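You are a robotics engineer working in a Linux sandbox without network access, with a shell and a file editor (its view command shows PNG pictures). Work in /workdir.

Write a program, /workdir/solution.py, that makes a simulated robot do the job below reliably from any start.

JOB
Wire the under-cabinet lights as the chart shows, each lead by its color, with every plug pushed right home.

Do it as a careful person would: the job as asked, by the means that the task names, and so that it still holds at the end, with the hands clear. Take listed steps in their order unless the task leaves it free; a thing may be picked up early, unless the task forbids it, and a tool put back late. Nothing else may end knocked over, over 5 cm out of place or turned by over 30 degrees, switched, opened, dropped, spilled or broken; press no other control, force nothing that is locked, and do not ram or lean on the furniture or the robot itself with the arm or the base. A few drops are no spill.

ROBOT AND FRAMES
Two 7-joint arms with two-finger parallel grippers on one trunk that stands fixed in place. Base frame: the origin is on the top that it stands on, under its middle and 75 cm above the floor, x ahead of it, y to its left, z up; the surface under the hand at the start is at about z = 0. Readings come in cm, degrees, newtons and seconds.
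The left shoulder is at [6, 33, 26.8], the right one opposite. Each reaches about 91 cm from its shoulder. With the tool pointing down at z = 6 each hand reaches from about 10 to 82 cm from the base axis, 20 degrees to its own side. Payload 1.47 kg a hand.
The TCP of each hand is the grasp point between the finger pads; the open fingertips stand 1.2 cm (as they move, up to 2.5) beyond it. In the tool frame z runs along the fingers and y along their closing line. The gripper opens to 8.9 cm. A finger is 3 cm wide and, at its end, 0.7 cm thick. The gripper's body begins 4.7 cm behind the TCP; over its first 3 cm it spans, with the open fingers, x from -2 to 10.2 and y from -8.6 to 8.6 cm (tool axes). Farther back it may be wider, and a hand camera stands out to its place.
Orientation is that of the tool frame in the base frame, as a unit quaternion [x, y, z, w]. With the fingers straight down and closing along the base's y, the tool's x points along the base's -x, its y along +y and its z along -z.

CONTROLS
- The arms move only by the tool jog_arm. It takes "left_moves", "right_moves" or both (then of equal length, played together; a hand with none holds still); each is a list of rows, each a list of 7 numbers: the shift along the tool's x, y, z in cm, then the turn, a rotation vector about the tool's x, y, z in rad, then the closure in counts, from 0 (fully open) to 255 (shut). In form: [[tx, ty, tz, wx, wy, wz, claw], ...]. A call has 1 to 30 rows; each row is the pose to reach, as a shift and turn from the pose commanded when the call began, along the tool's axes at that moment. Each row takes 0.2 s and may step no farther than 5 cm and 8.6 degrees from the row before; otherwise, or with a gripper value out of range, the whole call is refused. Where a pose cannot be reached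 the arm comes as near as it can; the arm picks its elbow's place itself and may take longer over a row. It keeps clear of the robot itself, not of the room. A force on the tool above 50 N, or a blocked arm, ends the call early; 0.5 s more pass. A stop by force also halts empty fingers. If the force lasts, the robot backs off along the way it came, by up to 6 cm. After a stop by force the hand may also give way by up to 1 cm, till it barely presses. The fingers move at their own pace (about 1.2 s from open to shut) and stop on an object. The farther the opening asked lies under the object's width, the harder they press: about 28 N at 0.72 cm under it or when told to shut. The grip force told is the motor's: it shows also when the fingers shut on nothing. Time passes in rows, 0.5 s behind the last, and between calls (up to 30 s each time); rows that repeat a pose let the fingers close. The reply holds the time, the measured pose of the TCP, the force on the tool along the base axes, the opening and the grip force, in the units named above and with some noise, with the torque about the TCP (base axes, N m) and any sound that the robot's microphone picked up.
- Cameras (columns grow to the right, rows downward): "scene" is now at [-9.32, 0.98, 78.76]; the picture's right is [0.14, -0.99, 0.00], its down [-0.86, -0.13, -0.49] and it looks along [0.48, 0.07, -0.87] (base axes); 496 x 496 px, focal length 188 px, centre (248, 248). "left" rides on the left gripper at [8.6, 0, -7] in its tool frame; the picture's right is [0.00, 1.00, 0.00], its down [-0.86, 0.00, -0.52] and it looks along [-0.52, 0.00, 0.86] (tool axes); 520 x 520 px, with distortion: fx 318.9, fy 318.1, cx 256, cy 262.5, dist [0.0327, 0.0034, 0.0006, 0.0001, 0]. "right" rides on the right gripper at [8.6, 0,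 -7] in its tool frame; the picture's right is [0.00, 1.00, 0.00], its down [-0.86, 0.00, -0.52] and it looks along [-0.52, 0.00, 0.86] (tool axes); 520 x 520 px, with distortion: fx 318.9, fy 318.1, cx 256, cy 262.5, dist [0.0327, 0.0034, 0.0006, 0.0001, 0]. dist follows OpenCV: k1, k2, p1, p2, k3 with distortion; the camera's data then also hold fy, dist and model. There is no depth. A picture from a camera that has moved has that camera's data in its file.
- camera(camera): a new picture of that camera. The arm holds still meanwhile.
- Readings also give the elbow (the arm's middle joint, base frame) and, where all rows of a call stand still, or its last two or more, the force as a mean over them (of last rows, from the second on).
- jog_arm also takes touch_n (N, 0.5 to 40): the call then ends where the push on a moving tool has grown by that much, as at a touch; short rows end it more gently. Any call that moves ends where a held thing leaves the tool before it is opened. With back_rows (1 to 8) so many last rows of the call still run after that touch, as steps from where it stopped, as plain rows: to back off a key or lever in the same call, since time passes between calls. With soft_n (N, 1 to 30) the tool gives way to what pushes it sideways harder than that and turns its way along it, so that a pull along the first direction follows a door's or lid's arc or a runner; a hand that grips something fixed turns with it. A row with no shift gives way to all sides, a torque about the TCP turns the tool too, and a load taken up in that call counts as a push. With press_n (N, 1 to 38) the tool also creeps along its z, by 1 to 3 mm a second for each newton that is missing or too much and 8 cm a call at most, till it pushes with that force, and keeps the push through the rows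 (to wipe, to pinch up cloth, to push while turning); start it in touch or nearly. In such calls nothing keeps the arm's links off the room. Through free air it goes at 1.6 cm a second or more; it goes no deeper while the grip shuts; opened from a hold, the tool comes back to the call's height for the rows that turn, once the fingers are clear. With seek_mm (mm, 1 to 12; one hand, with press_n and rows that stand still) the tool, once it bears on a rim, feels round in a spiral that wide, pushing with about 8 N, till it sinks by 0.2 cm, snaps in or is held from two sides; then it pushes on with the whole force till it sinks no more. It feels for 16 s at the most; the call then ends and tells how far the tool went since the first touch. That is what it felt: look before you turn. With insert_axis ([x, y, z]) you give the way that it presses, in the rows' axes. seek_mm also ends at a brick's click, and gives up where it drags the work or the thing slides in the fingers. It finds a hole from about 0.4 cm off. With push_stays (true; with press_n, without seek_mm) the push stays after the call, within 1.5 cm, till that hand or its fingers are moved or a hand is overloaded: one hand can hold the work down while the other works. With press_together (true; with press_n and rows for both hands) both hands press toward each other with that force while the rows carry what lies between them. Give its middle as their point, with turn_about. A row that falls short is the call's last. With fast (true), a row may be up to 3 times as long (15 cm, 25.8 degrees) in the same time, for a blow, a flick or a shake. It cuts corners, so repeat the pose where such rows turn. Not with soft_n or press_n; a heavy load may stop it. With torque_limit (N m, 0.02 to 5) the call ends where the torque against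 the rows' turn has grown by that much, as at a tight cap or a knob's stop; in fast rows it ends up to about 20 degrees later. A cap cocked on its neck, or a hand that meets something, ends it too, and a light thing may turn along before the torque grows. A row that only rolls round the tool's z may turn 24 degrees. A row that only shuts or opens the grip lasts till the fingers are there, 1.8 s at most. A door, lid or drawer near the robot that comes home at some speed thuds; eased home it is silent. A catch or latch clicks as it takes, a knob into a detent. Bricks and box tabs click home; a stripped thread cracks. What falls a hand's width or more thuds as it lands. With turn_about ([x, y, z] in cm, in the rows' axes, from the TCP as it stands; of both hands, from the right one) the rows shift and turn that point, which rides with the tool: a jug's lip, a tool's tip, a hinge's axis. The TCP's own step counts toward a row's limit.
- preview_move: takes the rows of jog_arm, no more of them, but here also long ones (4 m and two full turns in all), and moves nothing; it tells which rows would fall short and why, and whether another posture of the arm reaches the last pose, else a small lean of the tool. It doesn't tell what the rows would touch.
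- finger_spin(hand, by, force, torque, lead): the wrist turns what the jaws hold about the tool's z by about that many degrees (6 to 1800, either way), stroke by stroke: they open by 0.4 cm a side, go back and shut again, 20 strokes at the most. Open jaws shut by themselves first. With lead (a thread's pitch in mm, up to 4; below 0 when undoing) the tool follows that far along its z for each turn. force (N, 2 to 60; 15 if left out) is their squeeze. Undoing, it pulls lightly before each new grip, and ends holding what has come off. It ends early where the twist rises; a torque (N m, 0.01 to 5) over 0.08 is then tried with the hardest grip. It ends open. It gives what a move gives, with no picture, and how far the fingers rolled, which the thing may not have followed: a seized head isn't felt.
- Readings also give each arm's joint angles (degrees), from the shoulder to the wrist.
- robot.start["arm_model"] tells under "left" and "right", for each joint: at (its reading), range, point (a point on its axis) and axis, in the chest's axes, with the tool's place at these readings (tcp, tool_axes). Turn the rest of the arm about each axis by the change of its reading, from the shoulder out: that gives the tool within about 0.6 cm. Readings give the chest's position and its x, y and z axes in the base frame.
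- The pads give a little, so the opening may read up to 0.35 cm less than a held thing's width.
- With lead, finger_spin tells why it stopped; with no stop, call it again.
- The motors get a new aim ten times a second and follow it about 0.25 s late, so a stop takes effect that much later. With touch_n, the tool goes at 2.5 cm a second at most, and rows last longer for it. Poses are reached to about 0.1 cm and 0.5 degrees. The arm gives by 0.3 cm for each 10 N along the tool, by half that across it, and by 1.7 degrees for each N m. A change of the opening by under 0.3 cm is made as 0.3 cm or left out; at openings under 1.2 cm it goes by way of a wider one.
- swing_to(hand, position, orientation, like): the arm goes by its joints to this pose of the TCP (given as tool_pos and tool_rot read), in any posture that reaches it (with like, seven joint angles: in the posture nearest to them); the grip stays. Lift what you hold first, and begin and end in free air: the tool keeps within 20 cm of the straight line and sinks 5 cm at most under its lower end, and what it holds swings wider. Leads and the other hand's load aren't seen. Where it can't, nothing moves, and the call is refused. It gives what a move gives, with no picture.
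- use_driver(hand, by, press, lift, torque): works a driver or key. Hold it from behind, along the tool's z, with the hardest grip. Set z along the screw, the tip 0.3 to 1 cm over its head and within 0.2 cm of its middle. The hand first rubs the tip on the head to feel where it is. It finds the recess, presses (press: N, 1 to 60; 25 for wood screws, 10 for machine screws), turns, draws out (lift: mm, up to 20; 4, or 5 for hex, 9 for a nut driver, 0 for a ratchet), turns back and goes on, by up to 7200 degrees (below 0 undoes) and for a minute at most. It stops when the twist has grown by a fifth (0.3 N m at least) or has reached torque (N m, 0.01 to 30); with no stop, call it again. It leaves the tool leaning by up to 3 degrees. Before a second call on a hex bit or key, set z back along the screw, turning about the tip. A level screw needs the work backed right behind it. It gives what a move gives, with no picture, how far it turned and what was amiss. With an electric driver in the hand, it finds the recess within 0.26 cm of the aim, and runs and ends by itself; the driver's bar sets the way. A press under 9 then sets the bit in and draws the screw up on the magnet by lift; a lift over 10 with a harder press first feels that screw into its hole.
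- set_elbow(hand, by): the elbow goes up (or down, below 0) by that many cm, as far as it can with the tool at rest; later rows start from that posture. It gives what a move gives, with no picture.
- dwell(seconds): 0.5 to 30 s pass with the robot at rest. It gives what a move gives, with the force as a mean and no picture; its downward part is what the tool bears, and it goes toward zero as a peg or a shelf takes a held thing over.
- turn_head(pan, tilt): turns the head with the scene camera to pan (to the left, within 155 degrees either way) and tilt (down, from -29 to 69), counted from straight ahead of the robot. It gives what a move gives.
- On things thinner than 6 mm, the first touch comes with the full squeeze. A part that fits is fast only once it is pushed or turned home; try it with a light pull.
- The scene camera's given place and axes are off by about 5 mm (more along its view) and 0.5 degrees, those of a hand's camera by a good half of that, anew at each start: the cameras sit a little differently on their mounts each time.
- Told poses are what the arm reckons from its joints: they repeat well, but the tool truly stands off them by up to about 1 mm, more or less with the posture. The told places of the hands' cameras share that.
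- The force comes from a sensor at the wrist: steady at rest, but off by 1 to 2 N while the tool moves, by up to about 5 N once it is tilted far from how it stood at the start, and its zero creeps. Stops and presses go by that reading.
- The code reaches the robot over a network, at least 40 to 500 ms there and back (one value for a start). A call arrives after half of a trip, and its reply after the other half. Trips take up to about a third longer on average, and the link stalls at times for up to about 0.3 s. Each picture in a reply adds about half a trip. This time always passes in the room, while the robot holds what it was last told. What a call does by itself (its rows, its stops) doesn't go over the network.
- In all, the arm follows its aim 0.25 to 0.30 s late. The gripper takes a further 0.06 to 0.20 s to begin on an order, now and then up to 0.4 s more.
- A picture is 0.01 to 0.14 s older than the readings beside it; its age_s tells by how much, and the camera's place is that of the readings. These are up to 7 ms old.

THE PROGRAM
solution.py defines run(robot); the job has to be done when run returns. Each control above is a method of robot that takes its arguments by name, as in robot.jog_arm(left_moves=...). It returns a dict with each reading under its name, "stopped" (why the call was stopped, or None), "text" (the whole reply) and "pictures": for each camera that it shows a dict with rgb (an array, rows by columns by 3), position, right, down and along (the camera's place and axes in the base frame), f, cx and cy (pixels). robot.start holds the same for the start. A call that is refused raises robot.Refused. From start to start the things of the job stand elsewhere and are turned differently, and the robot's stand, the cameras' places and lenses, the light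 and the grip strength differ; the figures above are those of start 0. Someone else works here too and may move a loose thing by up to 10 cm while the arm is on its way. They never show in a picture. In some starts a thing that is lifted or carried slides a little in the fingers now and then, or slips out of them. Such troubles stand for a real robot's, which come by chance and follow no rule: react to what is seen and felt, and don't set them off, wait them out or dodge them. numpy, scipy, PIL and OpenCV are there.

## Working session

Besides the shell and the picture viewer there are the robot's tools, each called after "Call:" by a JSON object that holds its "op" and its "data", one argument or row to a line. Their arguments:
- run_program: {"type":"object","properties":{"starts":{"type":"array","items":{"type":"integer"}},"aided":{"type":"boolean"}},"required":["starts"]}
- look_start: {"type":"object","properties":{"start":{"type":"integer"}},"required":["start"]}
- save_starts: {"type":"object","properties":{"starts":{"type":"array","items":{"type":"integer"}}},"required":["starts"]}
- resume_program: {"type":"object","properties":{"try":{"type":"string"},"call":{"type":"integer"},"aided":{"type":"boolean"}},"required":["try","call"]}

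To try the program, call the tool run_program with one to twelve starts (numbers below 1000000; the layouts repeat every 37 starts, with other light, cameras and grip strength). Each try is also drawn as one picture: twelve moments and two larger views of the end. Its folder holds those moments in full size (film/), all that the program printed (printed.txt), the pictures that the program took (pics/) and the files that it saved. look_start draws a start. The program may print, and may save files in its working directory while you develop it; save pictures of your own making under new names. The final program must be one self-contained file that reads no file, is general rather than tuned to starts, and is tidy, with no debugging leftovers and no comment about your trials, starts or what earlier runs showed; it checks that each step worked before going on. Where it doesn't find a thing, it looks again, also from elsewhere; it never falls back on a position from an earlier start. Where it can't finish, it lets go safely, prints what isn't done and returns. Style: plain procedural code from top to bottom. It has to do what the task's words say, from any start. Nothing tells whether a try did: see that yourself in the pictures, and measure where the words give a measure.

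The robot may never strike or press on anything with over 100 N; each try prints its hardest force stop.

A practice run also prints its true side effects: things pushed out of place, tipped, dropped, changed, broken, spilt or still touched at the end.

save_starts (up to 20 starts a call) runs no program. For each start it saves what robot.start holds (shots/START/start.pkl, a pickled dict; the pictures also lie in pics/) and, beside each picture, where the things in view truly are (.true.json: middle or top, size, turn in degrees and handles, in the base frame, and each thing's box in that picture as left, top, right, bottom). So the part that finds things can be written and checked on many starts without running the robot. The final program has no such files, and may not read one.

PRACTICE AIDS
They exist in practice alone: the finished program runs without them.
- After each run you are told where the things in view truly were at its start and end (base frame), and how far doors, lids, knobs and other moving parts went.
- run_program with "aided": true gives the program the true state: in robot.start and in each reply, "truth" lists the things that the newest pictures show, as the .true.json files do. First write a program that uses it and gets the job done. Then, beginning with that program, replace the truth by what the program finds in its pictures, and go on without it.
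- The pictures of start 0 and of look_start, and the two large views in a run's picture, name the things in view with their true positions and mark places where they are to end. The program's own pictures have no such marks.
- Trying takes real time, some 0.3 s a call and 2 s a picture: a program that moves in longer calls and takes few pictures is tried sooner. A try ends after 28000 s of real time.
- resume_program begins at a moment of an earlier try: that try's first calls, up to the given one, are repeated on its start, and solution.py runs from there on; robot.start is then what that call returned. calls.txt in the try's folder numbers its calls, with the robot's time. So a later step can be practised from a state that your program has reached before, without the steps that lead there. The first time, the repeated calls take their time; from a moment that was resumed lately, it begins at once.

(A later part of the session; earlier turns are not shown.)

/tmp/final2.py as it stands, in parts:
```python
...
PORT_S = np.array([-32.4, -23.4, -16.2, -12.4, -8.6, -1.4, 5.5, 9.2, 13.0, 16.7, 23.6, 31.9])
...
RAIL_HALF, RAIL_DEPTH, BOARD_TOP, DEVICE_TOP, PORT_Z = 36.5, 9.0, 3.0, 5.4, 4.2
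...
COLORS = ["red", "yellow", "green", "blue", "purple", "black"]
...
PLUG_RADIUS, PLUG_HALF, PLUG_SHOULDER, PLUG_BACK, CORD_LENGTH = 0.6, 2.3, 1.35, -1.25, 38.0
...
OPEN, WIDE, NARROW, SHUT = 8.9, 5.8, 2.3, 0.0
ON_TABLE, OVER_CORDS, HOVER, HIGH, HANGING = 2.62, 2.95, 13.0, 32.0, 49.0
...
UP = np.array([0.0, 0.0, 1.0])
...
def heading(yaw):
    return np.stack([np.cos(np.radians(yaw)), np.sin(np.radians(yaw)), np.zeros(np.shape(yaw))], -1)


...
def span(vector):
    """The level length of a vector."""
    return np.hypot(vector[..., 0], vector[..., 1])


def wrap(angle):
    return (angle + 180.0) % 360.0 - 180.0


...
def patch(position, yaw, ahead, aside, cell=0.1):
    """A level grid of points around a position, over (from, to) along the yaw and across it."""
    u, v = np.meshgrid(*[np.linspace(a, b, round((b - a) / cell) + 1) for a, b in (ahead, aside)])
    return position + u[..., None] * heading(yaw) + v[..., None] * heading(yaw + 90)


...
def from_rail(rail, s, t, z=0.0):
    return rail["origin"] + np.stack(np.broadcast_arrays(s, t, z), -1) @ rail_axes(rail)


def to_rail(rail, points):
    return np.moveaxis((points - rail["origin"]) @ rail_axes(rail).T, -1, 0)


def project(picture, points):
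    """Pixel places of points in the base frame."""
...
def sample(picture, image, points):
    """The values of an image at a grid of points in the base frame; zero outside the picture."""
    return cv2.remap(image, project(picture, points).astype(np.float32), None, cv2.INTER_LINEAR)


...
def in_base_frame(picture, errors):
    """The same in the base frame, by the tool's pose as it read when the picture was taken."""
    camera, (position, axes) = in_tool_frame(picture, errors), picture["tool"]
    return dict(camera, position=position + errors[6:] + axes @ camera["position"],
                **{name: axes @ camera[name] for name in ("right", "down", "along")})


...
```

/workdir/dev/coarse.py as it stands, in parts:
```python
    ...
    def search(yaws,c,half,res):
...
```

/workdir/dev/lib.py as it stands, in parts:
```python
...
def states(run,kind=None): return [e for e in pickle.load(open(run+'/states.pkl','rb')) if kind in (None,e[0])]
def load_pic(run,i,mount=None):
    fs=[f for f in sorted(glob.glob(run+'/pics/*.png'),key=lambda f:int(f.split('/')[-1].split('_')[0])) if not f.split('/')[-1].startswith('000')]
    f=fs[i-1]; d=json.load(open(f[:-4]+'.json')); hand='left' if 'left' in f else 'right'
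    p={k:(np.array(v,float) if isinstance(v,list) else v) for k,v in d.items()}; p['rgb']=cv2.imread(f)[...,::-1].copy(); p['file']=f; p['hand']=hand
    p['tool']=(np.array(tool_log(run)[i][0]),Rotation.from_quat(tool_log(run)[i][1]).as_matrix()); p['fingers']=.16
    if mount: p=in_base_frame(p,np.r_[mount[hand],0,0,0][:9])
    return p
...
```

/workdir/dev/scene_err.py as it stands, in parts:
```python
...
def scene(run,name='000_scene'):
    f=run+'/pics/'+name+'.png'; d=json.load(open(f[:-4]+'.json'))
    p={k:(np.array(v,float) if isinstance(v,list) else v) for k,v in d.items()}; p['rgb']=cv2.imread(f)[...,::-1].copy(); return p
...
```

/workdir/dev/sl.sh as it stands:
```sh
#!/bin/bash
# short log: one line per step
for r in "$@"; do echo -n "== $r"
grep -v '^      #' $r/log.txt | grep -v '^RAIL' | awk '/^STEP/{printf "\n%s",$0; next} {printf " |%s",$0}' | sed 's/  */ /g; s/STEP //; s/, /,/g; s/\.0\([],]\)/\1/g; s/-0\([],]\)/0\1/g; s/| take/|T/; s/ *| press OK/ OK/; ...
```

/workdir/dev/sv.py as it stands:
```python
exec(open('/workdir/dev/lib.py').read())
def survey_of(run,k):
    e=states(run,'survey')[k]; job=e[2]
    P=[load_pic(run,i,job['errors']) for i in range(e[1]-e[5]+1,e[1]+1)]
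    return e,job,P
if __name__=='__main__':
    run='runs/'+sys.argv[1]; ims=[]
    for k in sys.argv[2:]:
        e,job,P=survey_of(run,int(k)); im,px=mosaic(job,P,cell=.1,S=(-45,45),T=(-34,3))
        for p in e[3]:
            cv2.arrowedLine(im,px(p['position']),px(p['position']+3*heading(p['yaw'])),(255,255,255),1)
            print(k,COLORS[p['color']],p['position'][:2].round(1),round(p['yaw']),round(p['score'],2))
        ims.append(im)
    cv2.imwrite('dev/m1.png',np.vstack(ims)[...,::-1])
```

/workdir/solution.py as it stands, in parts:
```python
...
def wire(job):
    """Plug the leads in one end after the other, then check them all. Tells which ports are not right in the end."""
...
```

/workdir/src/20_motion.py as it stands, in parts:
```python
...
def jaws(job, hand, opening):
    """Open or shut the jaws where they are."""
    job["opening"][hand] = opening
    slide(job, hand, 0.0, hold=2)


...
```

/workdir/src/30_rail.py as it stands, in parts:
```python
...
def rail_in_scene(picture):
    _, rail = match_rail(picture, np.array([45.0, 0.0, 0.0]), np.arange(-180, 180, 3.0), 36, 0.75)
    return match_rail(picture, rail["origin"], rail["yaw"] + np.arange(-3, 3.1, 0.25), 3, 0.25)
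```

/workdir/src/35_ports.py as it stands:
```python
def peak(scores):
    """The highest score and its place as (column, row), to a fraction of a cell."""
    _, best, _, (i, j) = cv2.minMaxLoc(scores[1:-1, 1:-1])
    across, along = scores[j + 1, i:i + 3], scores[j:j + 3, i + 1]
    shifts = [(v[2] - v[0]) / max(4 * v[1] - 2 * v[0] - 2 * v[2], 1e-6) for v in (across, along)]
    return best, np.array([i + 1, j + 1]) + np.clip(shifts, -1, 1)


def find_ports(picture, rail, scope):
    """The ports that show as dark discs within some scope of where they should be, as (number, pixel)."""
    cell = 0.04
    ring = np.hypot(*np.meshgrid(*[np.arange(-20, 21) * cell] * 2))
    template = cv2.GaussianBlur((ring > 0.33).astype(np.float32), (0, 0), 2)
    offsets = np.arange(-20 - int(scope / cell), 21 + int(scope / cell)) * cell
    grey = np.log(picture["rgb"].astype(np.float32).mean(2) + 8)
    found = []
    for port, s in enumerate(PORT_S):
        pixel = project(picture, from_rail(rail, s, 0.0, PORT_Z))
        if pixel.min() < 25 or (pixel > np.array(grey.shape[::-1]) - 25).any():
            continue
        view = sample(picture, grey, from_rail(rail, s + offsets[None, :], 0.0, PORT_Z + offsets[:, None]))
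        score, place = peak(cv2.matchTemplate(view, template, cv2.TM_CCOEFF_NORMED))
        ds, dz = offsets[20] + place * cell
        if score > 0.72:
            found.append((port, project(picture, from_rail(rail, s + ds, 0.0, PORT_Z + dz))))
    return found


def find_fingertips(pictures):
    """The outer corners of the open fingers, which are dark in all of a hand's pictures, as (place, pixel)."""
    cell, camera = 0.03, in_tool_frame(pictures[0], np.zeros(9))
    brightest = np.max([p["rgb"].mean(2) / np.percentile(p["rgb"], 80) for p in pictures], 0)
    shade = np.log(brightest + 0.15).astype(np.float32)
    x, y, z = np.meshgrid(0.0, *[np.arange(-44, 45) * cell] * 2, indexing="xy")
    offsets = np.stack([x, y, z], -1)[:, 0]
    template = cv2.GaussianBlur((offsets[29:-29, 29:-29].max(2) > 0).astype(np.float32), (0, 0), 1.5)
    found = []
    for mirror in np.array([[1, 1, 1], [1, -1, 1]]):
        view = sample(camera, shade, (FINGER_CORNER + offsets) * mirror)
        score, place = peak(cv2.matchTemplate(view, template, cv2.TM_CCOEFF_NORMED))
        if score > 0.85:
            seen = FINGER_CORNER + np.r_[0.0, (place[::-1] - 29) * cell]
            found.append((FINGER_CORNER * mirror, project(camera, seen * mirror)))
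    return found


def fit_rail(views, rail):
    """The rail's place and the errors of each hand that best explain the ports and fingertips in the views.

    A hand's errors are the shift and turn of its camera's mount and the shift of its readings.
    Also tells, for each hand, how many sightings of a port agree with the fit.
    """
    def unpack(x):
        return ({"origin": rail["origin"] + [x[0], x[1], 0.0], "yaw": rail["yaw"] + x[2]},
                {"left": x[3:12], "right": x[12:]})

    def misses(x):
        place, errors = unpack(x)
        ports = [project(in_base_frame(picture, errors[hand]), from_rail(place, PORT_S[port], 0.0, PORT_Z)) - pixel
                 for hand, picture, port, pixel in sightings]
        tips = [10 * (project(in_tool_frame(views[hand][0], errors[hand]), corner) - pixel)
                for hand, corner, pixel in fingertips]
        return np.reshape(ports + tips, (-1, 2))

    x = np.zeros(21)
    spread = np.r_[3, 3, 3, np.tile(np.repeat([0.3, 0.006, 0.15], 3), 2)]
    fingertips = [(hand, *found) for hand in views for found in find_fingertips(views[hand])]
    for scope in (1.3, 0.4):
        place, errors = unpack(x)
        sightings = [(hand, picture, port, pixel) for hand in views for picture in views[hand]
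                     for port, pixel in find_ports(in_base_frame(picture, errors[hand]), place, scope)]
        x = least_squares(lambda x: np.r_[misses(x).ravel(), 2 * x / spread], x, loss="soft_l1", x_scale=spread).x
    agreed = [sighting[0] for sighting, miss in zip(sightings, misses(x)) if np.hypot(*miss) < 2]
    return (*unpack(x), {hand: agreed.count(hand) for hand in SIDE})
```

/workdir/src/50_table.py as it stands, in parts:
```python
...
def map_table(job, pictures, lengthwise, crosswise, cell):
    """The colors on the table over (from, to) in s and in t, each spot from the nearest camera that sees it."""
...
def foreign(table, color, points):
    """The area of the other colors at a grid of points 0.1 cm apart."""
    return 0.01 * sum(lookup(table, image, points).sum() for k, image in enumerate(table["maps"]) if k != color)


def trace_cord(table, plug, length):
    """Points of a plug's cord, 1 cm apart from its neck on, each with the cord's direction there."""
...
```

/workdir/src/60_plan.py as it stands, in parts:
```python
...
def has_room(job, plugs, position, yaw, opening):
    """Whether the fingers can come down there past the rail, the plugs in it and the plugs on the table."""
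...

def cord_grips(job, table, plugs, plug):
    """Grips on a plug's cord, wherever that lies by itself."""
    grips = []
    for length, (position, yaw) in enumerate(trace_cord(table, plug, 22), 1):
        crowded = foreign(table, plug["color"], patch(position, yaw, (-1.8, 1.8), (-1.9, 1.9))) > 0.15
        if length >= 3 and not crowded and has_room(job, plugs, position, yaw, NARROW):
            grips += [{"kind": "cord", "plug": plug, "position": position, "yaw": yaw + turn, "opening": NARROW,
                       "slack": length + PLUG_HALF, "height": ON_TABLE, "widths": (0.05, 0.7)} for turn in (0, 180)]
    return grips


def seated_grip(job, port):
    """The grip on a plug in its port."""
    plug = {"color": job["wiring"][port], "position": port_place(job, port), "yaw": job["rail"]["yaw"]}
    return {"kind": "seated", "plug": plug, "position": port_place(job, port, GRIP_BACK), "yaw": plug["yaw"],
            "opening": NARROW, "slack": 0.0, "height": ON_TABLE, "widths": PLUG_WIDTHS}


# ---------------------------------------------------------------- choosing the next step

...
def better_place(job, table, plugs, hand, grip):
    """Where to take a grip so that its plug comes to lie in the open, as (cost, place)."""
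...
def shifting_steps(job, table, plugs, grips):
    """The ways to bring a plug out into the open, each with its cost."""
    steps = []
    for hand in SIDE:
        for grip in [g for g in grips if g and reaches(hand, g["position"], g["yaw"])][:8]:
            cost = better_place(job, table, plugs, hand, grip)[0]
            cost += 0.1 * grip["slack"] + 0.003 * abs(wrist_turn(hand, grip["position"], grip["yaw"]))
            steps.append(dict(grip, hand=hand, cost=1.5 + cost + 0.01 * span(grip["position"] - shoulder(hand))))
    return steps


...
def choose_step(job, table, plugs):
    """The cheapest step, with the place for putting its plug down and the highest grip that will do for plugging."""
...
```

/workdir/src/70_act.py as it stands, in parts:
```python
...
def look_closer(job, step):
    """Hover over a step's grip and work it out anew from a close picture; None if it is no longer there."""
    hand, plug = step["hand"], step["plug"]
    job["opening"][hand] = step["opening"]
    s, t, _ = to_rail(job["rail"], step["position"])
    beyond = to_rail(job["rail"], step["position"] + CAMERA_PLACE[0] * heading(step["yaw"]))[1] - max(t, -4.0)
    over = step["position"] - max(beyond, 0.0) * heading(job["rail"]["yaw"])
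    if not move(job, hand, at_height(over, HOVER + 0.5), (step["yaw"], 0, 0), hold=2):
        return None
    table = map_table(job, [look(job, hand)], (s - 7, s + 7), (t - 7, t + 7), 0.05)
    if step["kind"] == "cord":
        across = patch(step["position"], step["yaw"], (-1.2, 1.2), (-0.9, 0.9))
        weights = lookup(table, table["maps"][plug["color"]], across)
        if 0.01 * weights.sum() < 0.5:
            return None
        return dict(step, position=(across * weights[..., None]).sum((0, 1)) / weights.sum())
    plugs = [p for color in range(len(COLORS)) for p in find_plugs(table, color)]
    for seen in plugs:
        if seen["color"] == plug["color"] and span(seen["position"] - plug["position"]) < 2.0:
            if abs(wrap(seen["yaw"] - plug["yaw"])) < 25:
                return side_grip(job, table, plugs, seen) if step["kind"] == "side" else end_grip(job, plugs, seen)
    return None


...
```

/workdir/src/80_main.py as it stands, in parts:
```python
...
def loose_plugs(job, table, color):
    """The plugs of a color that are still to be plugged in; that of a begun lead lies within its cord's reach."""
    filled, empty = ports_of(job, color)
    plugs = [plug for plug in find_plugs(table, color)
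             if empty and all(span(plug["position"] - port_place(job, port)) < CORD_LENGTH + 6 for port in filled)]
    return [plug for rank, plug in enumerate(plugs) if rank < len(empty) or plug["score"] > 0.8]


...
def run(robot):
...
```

View /workdir/dev/m1.png

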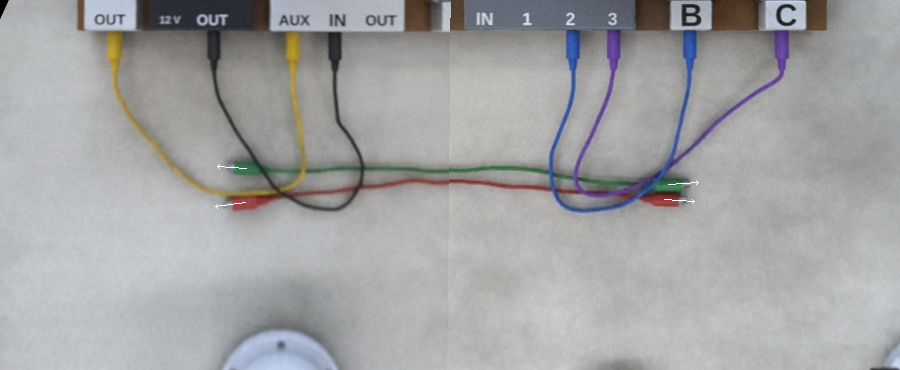

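```bash
cd /workdir; python - <<'E'
p='src/35_ports.py'
s=open(p).read()
old='''def find_fingertips(pictures):'''
new='''def likeliest_place(pictures, rail):
    """Of the places round the rail's rough one, that at which the most ports show in the hands' pictures."""
    steps = np.arange(-3.0, 3.1, 1.0)
    places = [{"origin": from_rail(rail, s, t), "yaw": rail["yaw"] + turn}
              for s in steps for t in steps for turn in (-1.5, 0.0, 1.5)]
    return max(places, key=lambda place: sum(len(find_ports(picture, place, 0.6)) for picture in pictures))


def find_fingertips(pictures):'''
assert old in s; s=s.replace(old,new)
old='''    grey = np.log(picture["rgb"].astype(np.float32).mean(2) + 8)
    found = []
    for port, s in enumerate(PORT_S):
        pixel = project(picture, from_rail(rail, s, 0.0, PORT_Z))
        if pixel.min() < 25 or (pixel > np.array(grey.shape[::-1]) - 25).any():
            continue
        view = sample(picture, grey, from_rail(rail, s + offsets[None, :], 0.0, PORT_Z + offsets[:, None]))
        score, place = peak(cv2.matchTemplate(view, template, cv2.TM_CCOEFF_NORMED))
'''
new='''    grey = cv2.log(cv2.transform(picture["rgb"].astype(np.float32), np.full((1, 3), 1 / 3)) + 8)
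    found = []
    for port, s in enumerate(PORT_S):
        pixel = project(picture, from_rail(rail, s, 0.0, PORT_Z))
        if pixel.min() < 25 or (pixel > np.array(grey.shape[::-1]) - 25).any():
            continue
        view = sample(picture, grey, from_rail(rail, s + offsets[None, :], 0.0, PORT_Z + offsets[:, None]))
        score, place = peak(cv2.matchTemplate(view, template, cv2.TM_CCOEFF_NORMED))
'''
assert old in s; s=s.replace(old,new)
open(p,'w').write(s)
E
cat > dev/railfit.py <<'E'
exec(open('/workdir/dev/scene_err.py').read().split("if __name__")[0])
def views_of(run):
    V={'left':[],'right':[]}; last=None
    for i in range(1,13):
        p=load_pic(run,i)
        if p['hand']=='left' and V['right']: break
        V[p['hand']].append(in_base_frame(p,np.zeros(9)))
        if p['hand']=='right' and p['position'][2]>34: break
    return V
def one(run):
    cv2.setNumThreads(1); n=int(run.split('start')[1]); rng=np.random.default_rng(n)
    L=[l for l in open(run+'/log.txt') if l.startswith('RAIL')]
    m=re.match(r'RAIL \[(.*?), (.*?), .*?\] (\S+)',L[-1]); true={'origin':np.array([float(m[1]),float(m[2]),0]),'yaw':float(m[3])}
    if n%37 in (20,23): true={'origin':np.array([51.1,-7.47,0]),'yaw':-90.}
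    V=views_of(run); out=[]
    for k in range(2):
        r=rail_in_scene(scene(run))[1] if k==0 else {'origin':from_rail(true,*rng.choice([-1,1],2)*rng.uniform(1.5,3.3,2)),'yaw':true['yaw']+rng.choice([-1,1])*rng.uniform(1,2.2)}
        t0=time.time(); r=likeliest_place(V['left']+V['right'],r); t1=time.time()-t0
        c=to_rail(true,r['origin'])[:2]; cy=wrap(r['yaw']-true['yaw'])
        f,e,a=fit_rail(V,r); s,t,_=to_rail(true,f['origin'])
        out.append([*c,cy,s,t,wrap(f['yaw']-true['yaw']),min(a.values()),t1])
    return n,np.array(out)
if __name__=='__main__':
    R=[r for r in sorted(glob.glob('runs/0*')) if int(r[5:8])>=int(sys.argv[1]) and glob.glob(r+'/log.txt') and 'RAIL' in open(r+'/log.txt').read()]
    with Pool(2) as p: O=p.map(one,R)
    A=np.array([o[1] for o in O]); print(len(A)); print(np.abs(A).max(0)); print('min agreed',np.sort(A[:,:,6].ravel())[:10])
    print('differences',np.abs(A[:,0,3:6]-A[:,1,3:6]).max(0))
    for n,o in O:
        if np.abs(o[:,3:5]).max()>.2 or np.abs(o[:,5]).max()>.2 or o[:,6].min()<17: print(n,o.round(2))
E
time python dev/railfit.py 19
```

```text
23
[[ 0.59   0.481  2.75   0.073  0.117  0.202 29.     8.559]
 [ 0.659  0.626  2.171  0.073  0.12   0.2   29.     8.818]]
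min agreed [17. 17. 19. 19. 20. 20. 21. 21. 21. 21.]
differences [0.002 0.013 0.063]
197489 [[-0.39 -0.48  0.5  -0.05 -0.11  0.2  19.    7.52]
 [ 0.12  0.01  1.04 -0.05 -0.11  0.2  19.    8.02]]
real	3m27.776s
user	6m44.563s
sys	0m0.682s
```

```bash
cd /workdir; python - <<'E'
p='src/35_ports.py'
s=open(p).read()
old='''    places = [{"origin": from_rail(rail, s, t), "yaw": rail["yaw"] + turn}
              for s in steps for t in steps for turn in (-1.5, 0.0, 1.5)]
'''
new='''    places = [dict(rail, origin=from_rail(rail, s, t)) for s in steps for t in steps]
'''
assert old in s; s=s.replace(old,new)
s=s.replace('''cv2.log(cv2.transform(picture["rgb"].astype(np.float32), np.full((1, 3), 1 / 3)) + 8)''','''np.log(picture["rgb"].astype(np.float32).mean(2) + 8)''')
open(p,'w').write(s)

p='src/80_main.py'
s=open(p).read()
old='''fit_rail(views, rail)'''
new='''fit_rail(views, likeliest_place(views["left"] + views["right"], rail))'''
assert old in s; s=s.replace(old,new)
open(p,'w').write(s)

p='src/60_plan.py'
s=open(p).read()
old=s[s.index('def cord_grips'):s.index('def seated_grip')]
new='''def cord_grips(job, table, plugs, plug):
    """Grips on a plug's cord, set off to one side where that keeps another cord out of the jaws.

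    Those that can't help meeting another cord carry a cost that makes them the last resort.
    """
    grips = []
    for length, (point, yaw) in enumerate(trace_cord(table, plug, 22), 1):
        offsets = np.outer([0.0, 0.65, -0.65], heading(yaw + 90))
        crowds = [foreign(table, plug["color"], patch(point + offset, yaw, (-1.8, 1.8), (-1.9, 1.9)))
                  for offset in offsets]
        offset, crowd = offsets[np.argmin(np.maximum(crowds, 0.15))], min(crowds)
        if length >= 3 and has_room(job, plugs, point + offset, yaw, NARROW):
            grips += [{"kind": "cord", "plug": plug, "position": point + offset, "offset": offset, "yaw": yaw + turn,
                       "opening": NARROW, "slack": length + PLUG_HALF, "height": ON_TABLE, "widths": (0.05, 1.0),
                       "cost": 0.5 * span(offset) + (crowd > 0.15) * (40 + 3 * crowd)} for turn in (0, 180)]
    return sorted(grips, key=lambda grip: grip["cost"] + 0.1 * grip["slack"])


'''
s=s.replace(old,new)
old='''            cost = better_place(job, table, plugs, hand, grip)[0]
'''
new='''            cost = better_place(job, table, plugs, hand, grip)[0] + grip.get("cost", 0.0)
'''
assert old in s; s=s.replace(old,new)
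open(p,'w').write(s)

p='src/70_act.py'
s=open(p).read()
old='''        across = patch(step["position"], step["yaw"], (-1.2, 1.2), (-0.9, 0.9))'''
new='''        across = patch(step["position"] - step["offset"], step["yaw"], (-1.2, 1.2), (-0.9, 0.9))'''
assert old in s; s=s.replace(old,new)
old='''position=(across * weights[..., None]).sum((0, 1)) / weights.sum())'''
new='''position=(across * weights[..., None]).sum((0, 1)) / weights.sum() + step["offset"])'''
assert old in s; s=s.replace(old,new)
open(p,'w').write(s)
E
cat > dev/plan.py <<'E'
exec(open('/workdir/dev/sv.py').read().split("if __name__")[0])
def plan(run,k):
    e,job,P=survey_of(run,k)
    table=map_table(job,P,(-55,55),(-40,6),.1); plugs=[p for c in range(6) for p in loose_plugs(job,table,c)]
    return job,table,plugs,choose_step(job,table,plugs)
def words(s): return s and (COLORS[s['plug']['color']],s['kind'],s['hand'],s['position'][:2].round(1).tolist(),round(float(s['yaw'])),s.get('port',s['place'][:2].round().tolist()),round(float(s['cost']),1),round(float(span(s.get('offset',UP))),2))
if __name__=='__main__':
    for k in sys.argv[2:]:
        t0=time.time(); print(k,words(plan('runs/'+sys.argv[1],int(k))[3]),round(time.time()-t0,1))
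E
python dev/plan.py 038_start701751 0 1 2 5 8 10 11 12 13 16; grep '^STEP' runs/038_start701751/log.txt | wc -l;  sed -n 60,200p dev/debug.py; grep -n '^      # 23[6-9]\|^      # 24[0-9]\|^      # 25[0-9]' runs/038_start701751/log.txt | sed 's/J \[[^]]*\]//; s/^[0-9]*: *//' | cut -c1-120 | grep -v pict | head -14
```

```text
0 ('blue', 'ends', 'left', [38.5, 45.1], 0, [32.0, 45.0], -2.9, 0.0) 1.6
1 ('purple', 'ends', 'right', [40.7, -20.1], 0, [32.0, -24.0], -2.8, 0.0) 1.5
2 ('purple', 'side', 'right', [34.0, -25.0], -31, 11, 11.3, 0.0) 1.4
5 ('blue', 'side', 'left', [33.0, 39.0], 96, 10, 15.1, 0.0) 2.0
8 ('yellow', 'side', 'left', [27.7, -17.1], -78, 0, 21.1, 0.0) 1.6
10 ('black', 'cord', 'left', [16.6, 7.0], 270, [24.0, -18.0], 24.6, 0.0) 1.2
11 ('black', 'cord', 'left', [16.5, 9.1], 267, [26.0, -20.0], 23.1, 0.0) 1.3
12 ('black', 'side', 'left', [21.0, 10.9], 103, 1, 16.6, 0.0) 1.1
13 ('black', 'side', 'left', [33.1, 16.4], 102, 1, 17.0, 0.0) 1.4
16 ('red', 'cord', 'right', [26.3, 22.3], 459, [19.0, 7.0], 23.0, 0.65) 1.1
22
        for p in r[1]:
            if p['color'] == last['plug']['color'] and last['port'] in job['filled']: _log('  landed', _r(p['position'][:2] - last['landing'][:2], 0), round(wrap(p['yaw'] - bearing(last['landing'] - port_place(job, last['port'])))))
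    if _N['filled'] - job['filled']: _log('  GONE', _N['filled'] - job['filled'])
    if len(r[1]) + len(job['filled']) != 12: _log('  MISSING', _N['pic'])
_wrap('do_step', _step); _wrap('look_closer', None, _closer); _wrap('plug_in_hand', None, _held); _wrap('push_home', None, _pressed); _wrap('shove', lambda job, hand: _N.update(x=pose_of(job, hand)[0]), lambda r, job, hand: _log('  shove', _r((pose_of(job, hand)[0] - _N['x']) @ heading(job['rail']['yaw']))))
_wrap('put_down', lambda job, step, grip: 'port' in step and _log('  down', _r(step['place'][:2], 0)))
_wrap('survey', lambda job: _N.update(pic0=_N['pic'], filled=set(job['filled'])), _surveyed)
_wrap('take', None, lambda r, job, hand, grip: _log('  take', round(grip['height'], 2), job['reading'][hand + '_grip_width'], '' if r else 'FAILED'))
_wrap('take_seated', None, lambda r, job, hand, port: _log('  seated', port, job['reading'][hand + '_grip_width'], '' if r else 'FAILED'))
_wrap('lay_out', None, lambda r, *a: r or _log('  lay_out FAILED'))
_wrap('seated_fronts', None, lambda r, job, picture: _N.update(fronts=_N.get('fronts', [])[-3:] + [r]))
_wrap('proud_plugs', None, lambda r, job, pushed: (_S.append(('proud', _N['pic'], _state(job), _N['fronts'])), _log('STEP', _N['call'], 'p%d' % _N['pic'], 'check', sorted(r), [[round(float(max(f[p], -9)) * 100) for p in sorted(f) if p not in (1, 3)] for f in _N['fronts']])))
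_wrap('fit_rail', None, lambda r, *a: _log('RAIL', _r(r[0]['origin']), _r(r[0]['yaw']), {h: _r(m, 3) for h, m in r[1].items()}, r[2]))
_run = run
def run(robot):
    try: _run(_Robot(robot))
    finally:
        open('log.txt', 'w').write('\n'.join(_L) + '\n'); pickle.dump(_S, open('states.pkl', 'wb')); pickle.dump(_P, open('tools.pkl', 'wb'))
        print('steps', sum(l.startswith('STEP') for l in _L), 'none', sum('NONE' in l for l in _L), 'failed', sum('FAILED' in l for l in _L))
# 236 647.2 jog_a r [32.83, -59.88, 32.06] F [0.7, 0.1, -0.5] w 8.89    
# 237 650.9 jog_a l [16.75, 7.17, 13.39] F [-0.3, 0.2, -0.4] w 2.39    
# 239 652.7 jog_a l [16.37, 7.17, 9.08] F [-0.6, 0.2, -0.4] w 2.39    
# 240 655.4 jog_a l [16.34, 7.0, 4.72] F [-0.3, -0.1, -0.4] w 2.39  {'touch_n': 6}  
# 241 657.7 jog_a l [16.31, 7.13, 2.77] F [-0.3, -0.2, -0.4] w 2.39  {'touch_n': 3.5}  
# 242 659.5 jog_a l [16.31, 7.14, 2.77] F [-0.2, -0.2, -0.3] w 0.04    
# 243 661.6 jog_a l [16.31, 7.14, 2.77] F [-0.3, 0.1, -0.2] w 2.43    
# 244 663.8 jog_a l [16.27, 7.03, 13.01] F [-0.2, -0.1, -0.4] w 2.43    
# 245 665.6 jog_a l [16.24, 7.04, 26.14] F [-0.3, 0.0, -0.5] w 2.43    
# 246 670.7 jog_a l [33.51, 36.01, 32.27] F [-0.4, 0.0, -0.5] w 8.85    
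# 246 670.7 jog_a r [33.46, -4.12, 31.86] F [0.5, 0.1, -0.4] w 8.89    
# 249 677.5 jog_a r [32.99, -59.88, 31.79] F [0.6, 0.1, -0.5] w 8.89    
# 250 681.2 jog_a l [16.59, 9.15, 13.72] F [-0.5, -0.2, -0.5] w 2.39    
# 252 683.1 jog_a l [16.27, 9.22, 9.1] F [-0.6, 0.1, -0.4] w 2.39    
```

```bash
cd /workdir; cat > dev/resume_build.py <<'E'
# usage: resume_build.py RUN K  -> solution.py that goes on from survey K of that run
exec(open('/workdir/dev/lib.py').read())
import base64,zlib
run='runs/'+sys.argv[1]; e=states(run,'survey')[int(sys.argv[2])]; job=dict(e[2])
first=e[1]-e[5]+1
L=open(run+'/log.txt').read().split('\n')
i=[k for k,l in enumerate(L) if re.search(r'# \d+ picture %d '%first,l)][0]
print('resume at call', int(L[i].split()[1])-2)
job['tried']=[{k:v for k,v in t.items()} for t in job['tried']]
blob=base64.b64encode(zlib.compress(pickle.dumps(job))).decode()
src=''.join(open(f).read() for f in sorted(glob.glob('src/*.py')))
src+='''
import base64, zlib, pickle
def run(robot):
    job = pickle.loads(zlib.decompress(base64.b64decode("%s")))
    job.update(robot=robot, reading=robot.start)
    print(wire(job))
'''%blob
open('solution.py','w').write(src+open('dev/debug.py').read())
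E
python dev/resume_build.py 038_start701751 16
```

```text
resume at call 365
```

Call:
{"op": "resume_program", "data": {
  "try": "038_start701751",
  "call": 365,
  "aided": true
}}

```text
start 701751: the program ran to its end; ended at 1634 s after 215 calls; force stops 0; side effects: none; picture: runs/039_start701751/film.png
truly, at the start (base frame, cm): black lead middle [16.5, 20.8, 0.2]; yellow lead middle [23.0, 2.8, 0.2]; yellow plug middle [27.8, -17.7, 0.6], turned -167.0 degrees; red lead middle [26.0, 15.5, 0.2]; red plug middle [26.1, 36.6, 0.6], turned 0.0 degrees; red plug middle [25.8, -5.6, 0.6], turned 180.0 degrees; green lead middle [29.6, 15.5, 0.2]; green plug middle [30.0, 36.6, 0.6], turned -1.0 degrees; green plug middle [29.2, -5.6, 0.6], turned 179.0 degrees; blue lead middle [39.9, 24.0, 0.2]; blue plug middle [38.7, 45.1, 0.6], turned 3.0 degrees; blue plug middle [41.4, 3.0, 0.6], turned -175.0 degrees; purple lead middle [40.9, 1.1, 0.2]; purple plug middle [41.2, 22.1, 0.6], turned -1.0 degrees; purple plug middle [40.7, -20.0, 0.6], turned 179.0 degrees; wiring chart middle [62.5, 15.4, 13.3], turned -89.0 degrees
truly, at the end (base frame, cm): black lead middle [30.7, 32.5, 1.6]; yellow lead middle [31.0, 39.1, 1.7]; red lead middle [31.5, 15.1, 2.1]; red plug middle [41.2, 10.6, 4.2], turned -90.0 degrees; green lead middle [30.5, 12.2, 2.1]; green plug middle [41.2, 6.9, 4.2], turned 81.0 degrees; green plug middle [41.2, 17.5, 4.3], turned 92.0 degrees; blue lead middle [30.5, -1.8, 1.9]; blue plug middle [41.2, -7.5, 4.2], turned -90.0 degrees; blue plug middle [41.1, 3.1, 4.2], turned -90.0 degrees; purple lead middle [31.6, -4.9, 2.1]; purple plug middle [41.2, -0.6, 4.2], turned 90.0 degrees; purple plug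 middle [41.2, -15.8, 4.2], turned 92.0 degrees; wiring chart middle [62.5, 15.4, 13.3], turned -89.0 degrees
set()
steps 10 none 0 failed 0
```

```bash
cd /workdir; dev/sl.sh runs/039_start701751 | cut -c1-200; cat src/*.py dev/debug.py > solution.py; python - <<'E'
import random
random.seed(52)
print([37*random.randrange(1000,27000)+l for l in (20,23,20,9,9,0,2,6,12,14,21,30)])
E
```

```text
== runs/039_start701751
3 p2 red cord r [26,22] 458 -> [19,7] |T 2.57 0.27 
19 p5 red cord l [26,9] 335 -> [23,-27] |T 2.6 0.23 
36 p8 red side r [26,-17] 120 -> 4 L[20,-4] |T 2.61 OK | @ [2,-1] 39
60 p13 red side l [22,-4] -87 -> 6 |T 3.0 | down [20,4]
76 p16 red side l [20,4] -75 -> 6 |T 2.71 OK
97 p21 green side l [27,-5] -94 -> 5 L[18,-11] |T 3.02 | down [19,-10]
113 p24 green side l [19,-11] -122 -> 5 L[25,-15] |T 2.61 OK | @ [1,-1] 21
138 p29 green side l [26,-15] -96 -> 7 |T 2.58 OK
172 p38 check [1,3,11] [[5,1],[3,0,-2],[2,1,2,2,2],[8,2,-2]] | seated 1 | shove 0.12 | seated 3 1.25 | shove 0.12 | seated 11 1.25 | shove 0.07
215 p44 check [] [[4,0],[1,-1,-3],[3,3,3,2,2],[4,1,-1]]
[362324, 103105, 916806, 658461, 623644, 486809, 530249, 78261, 207064, 229932, 537705, 259067]
```

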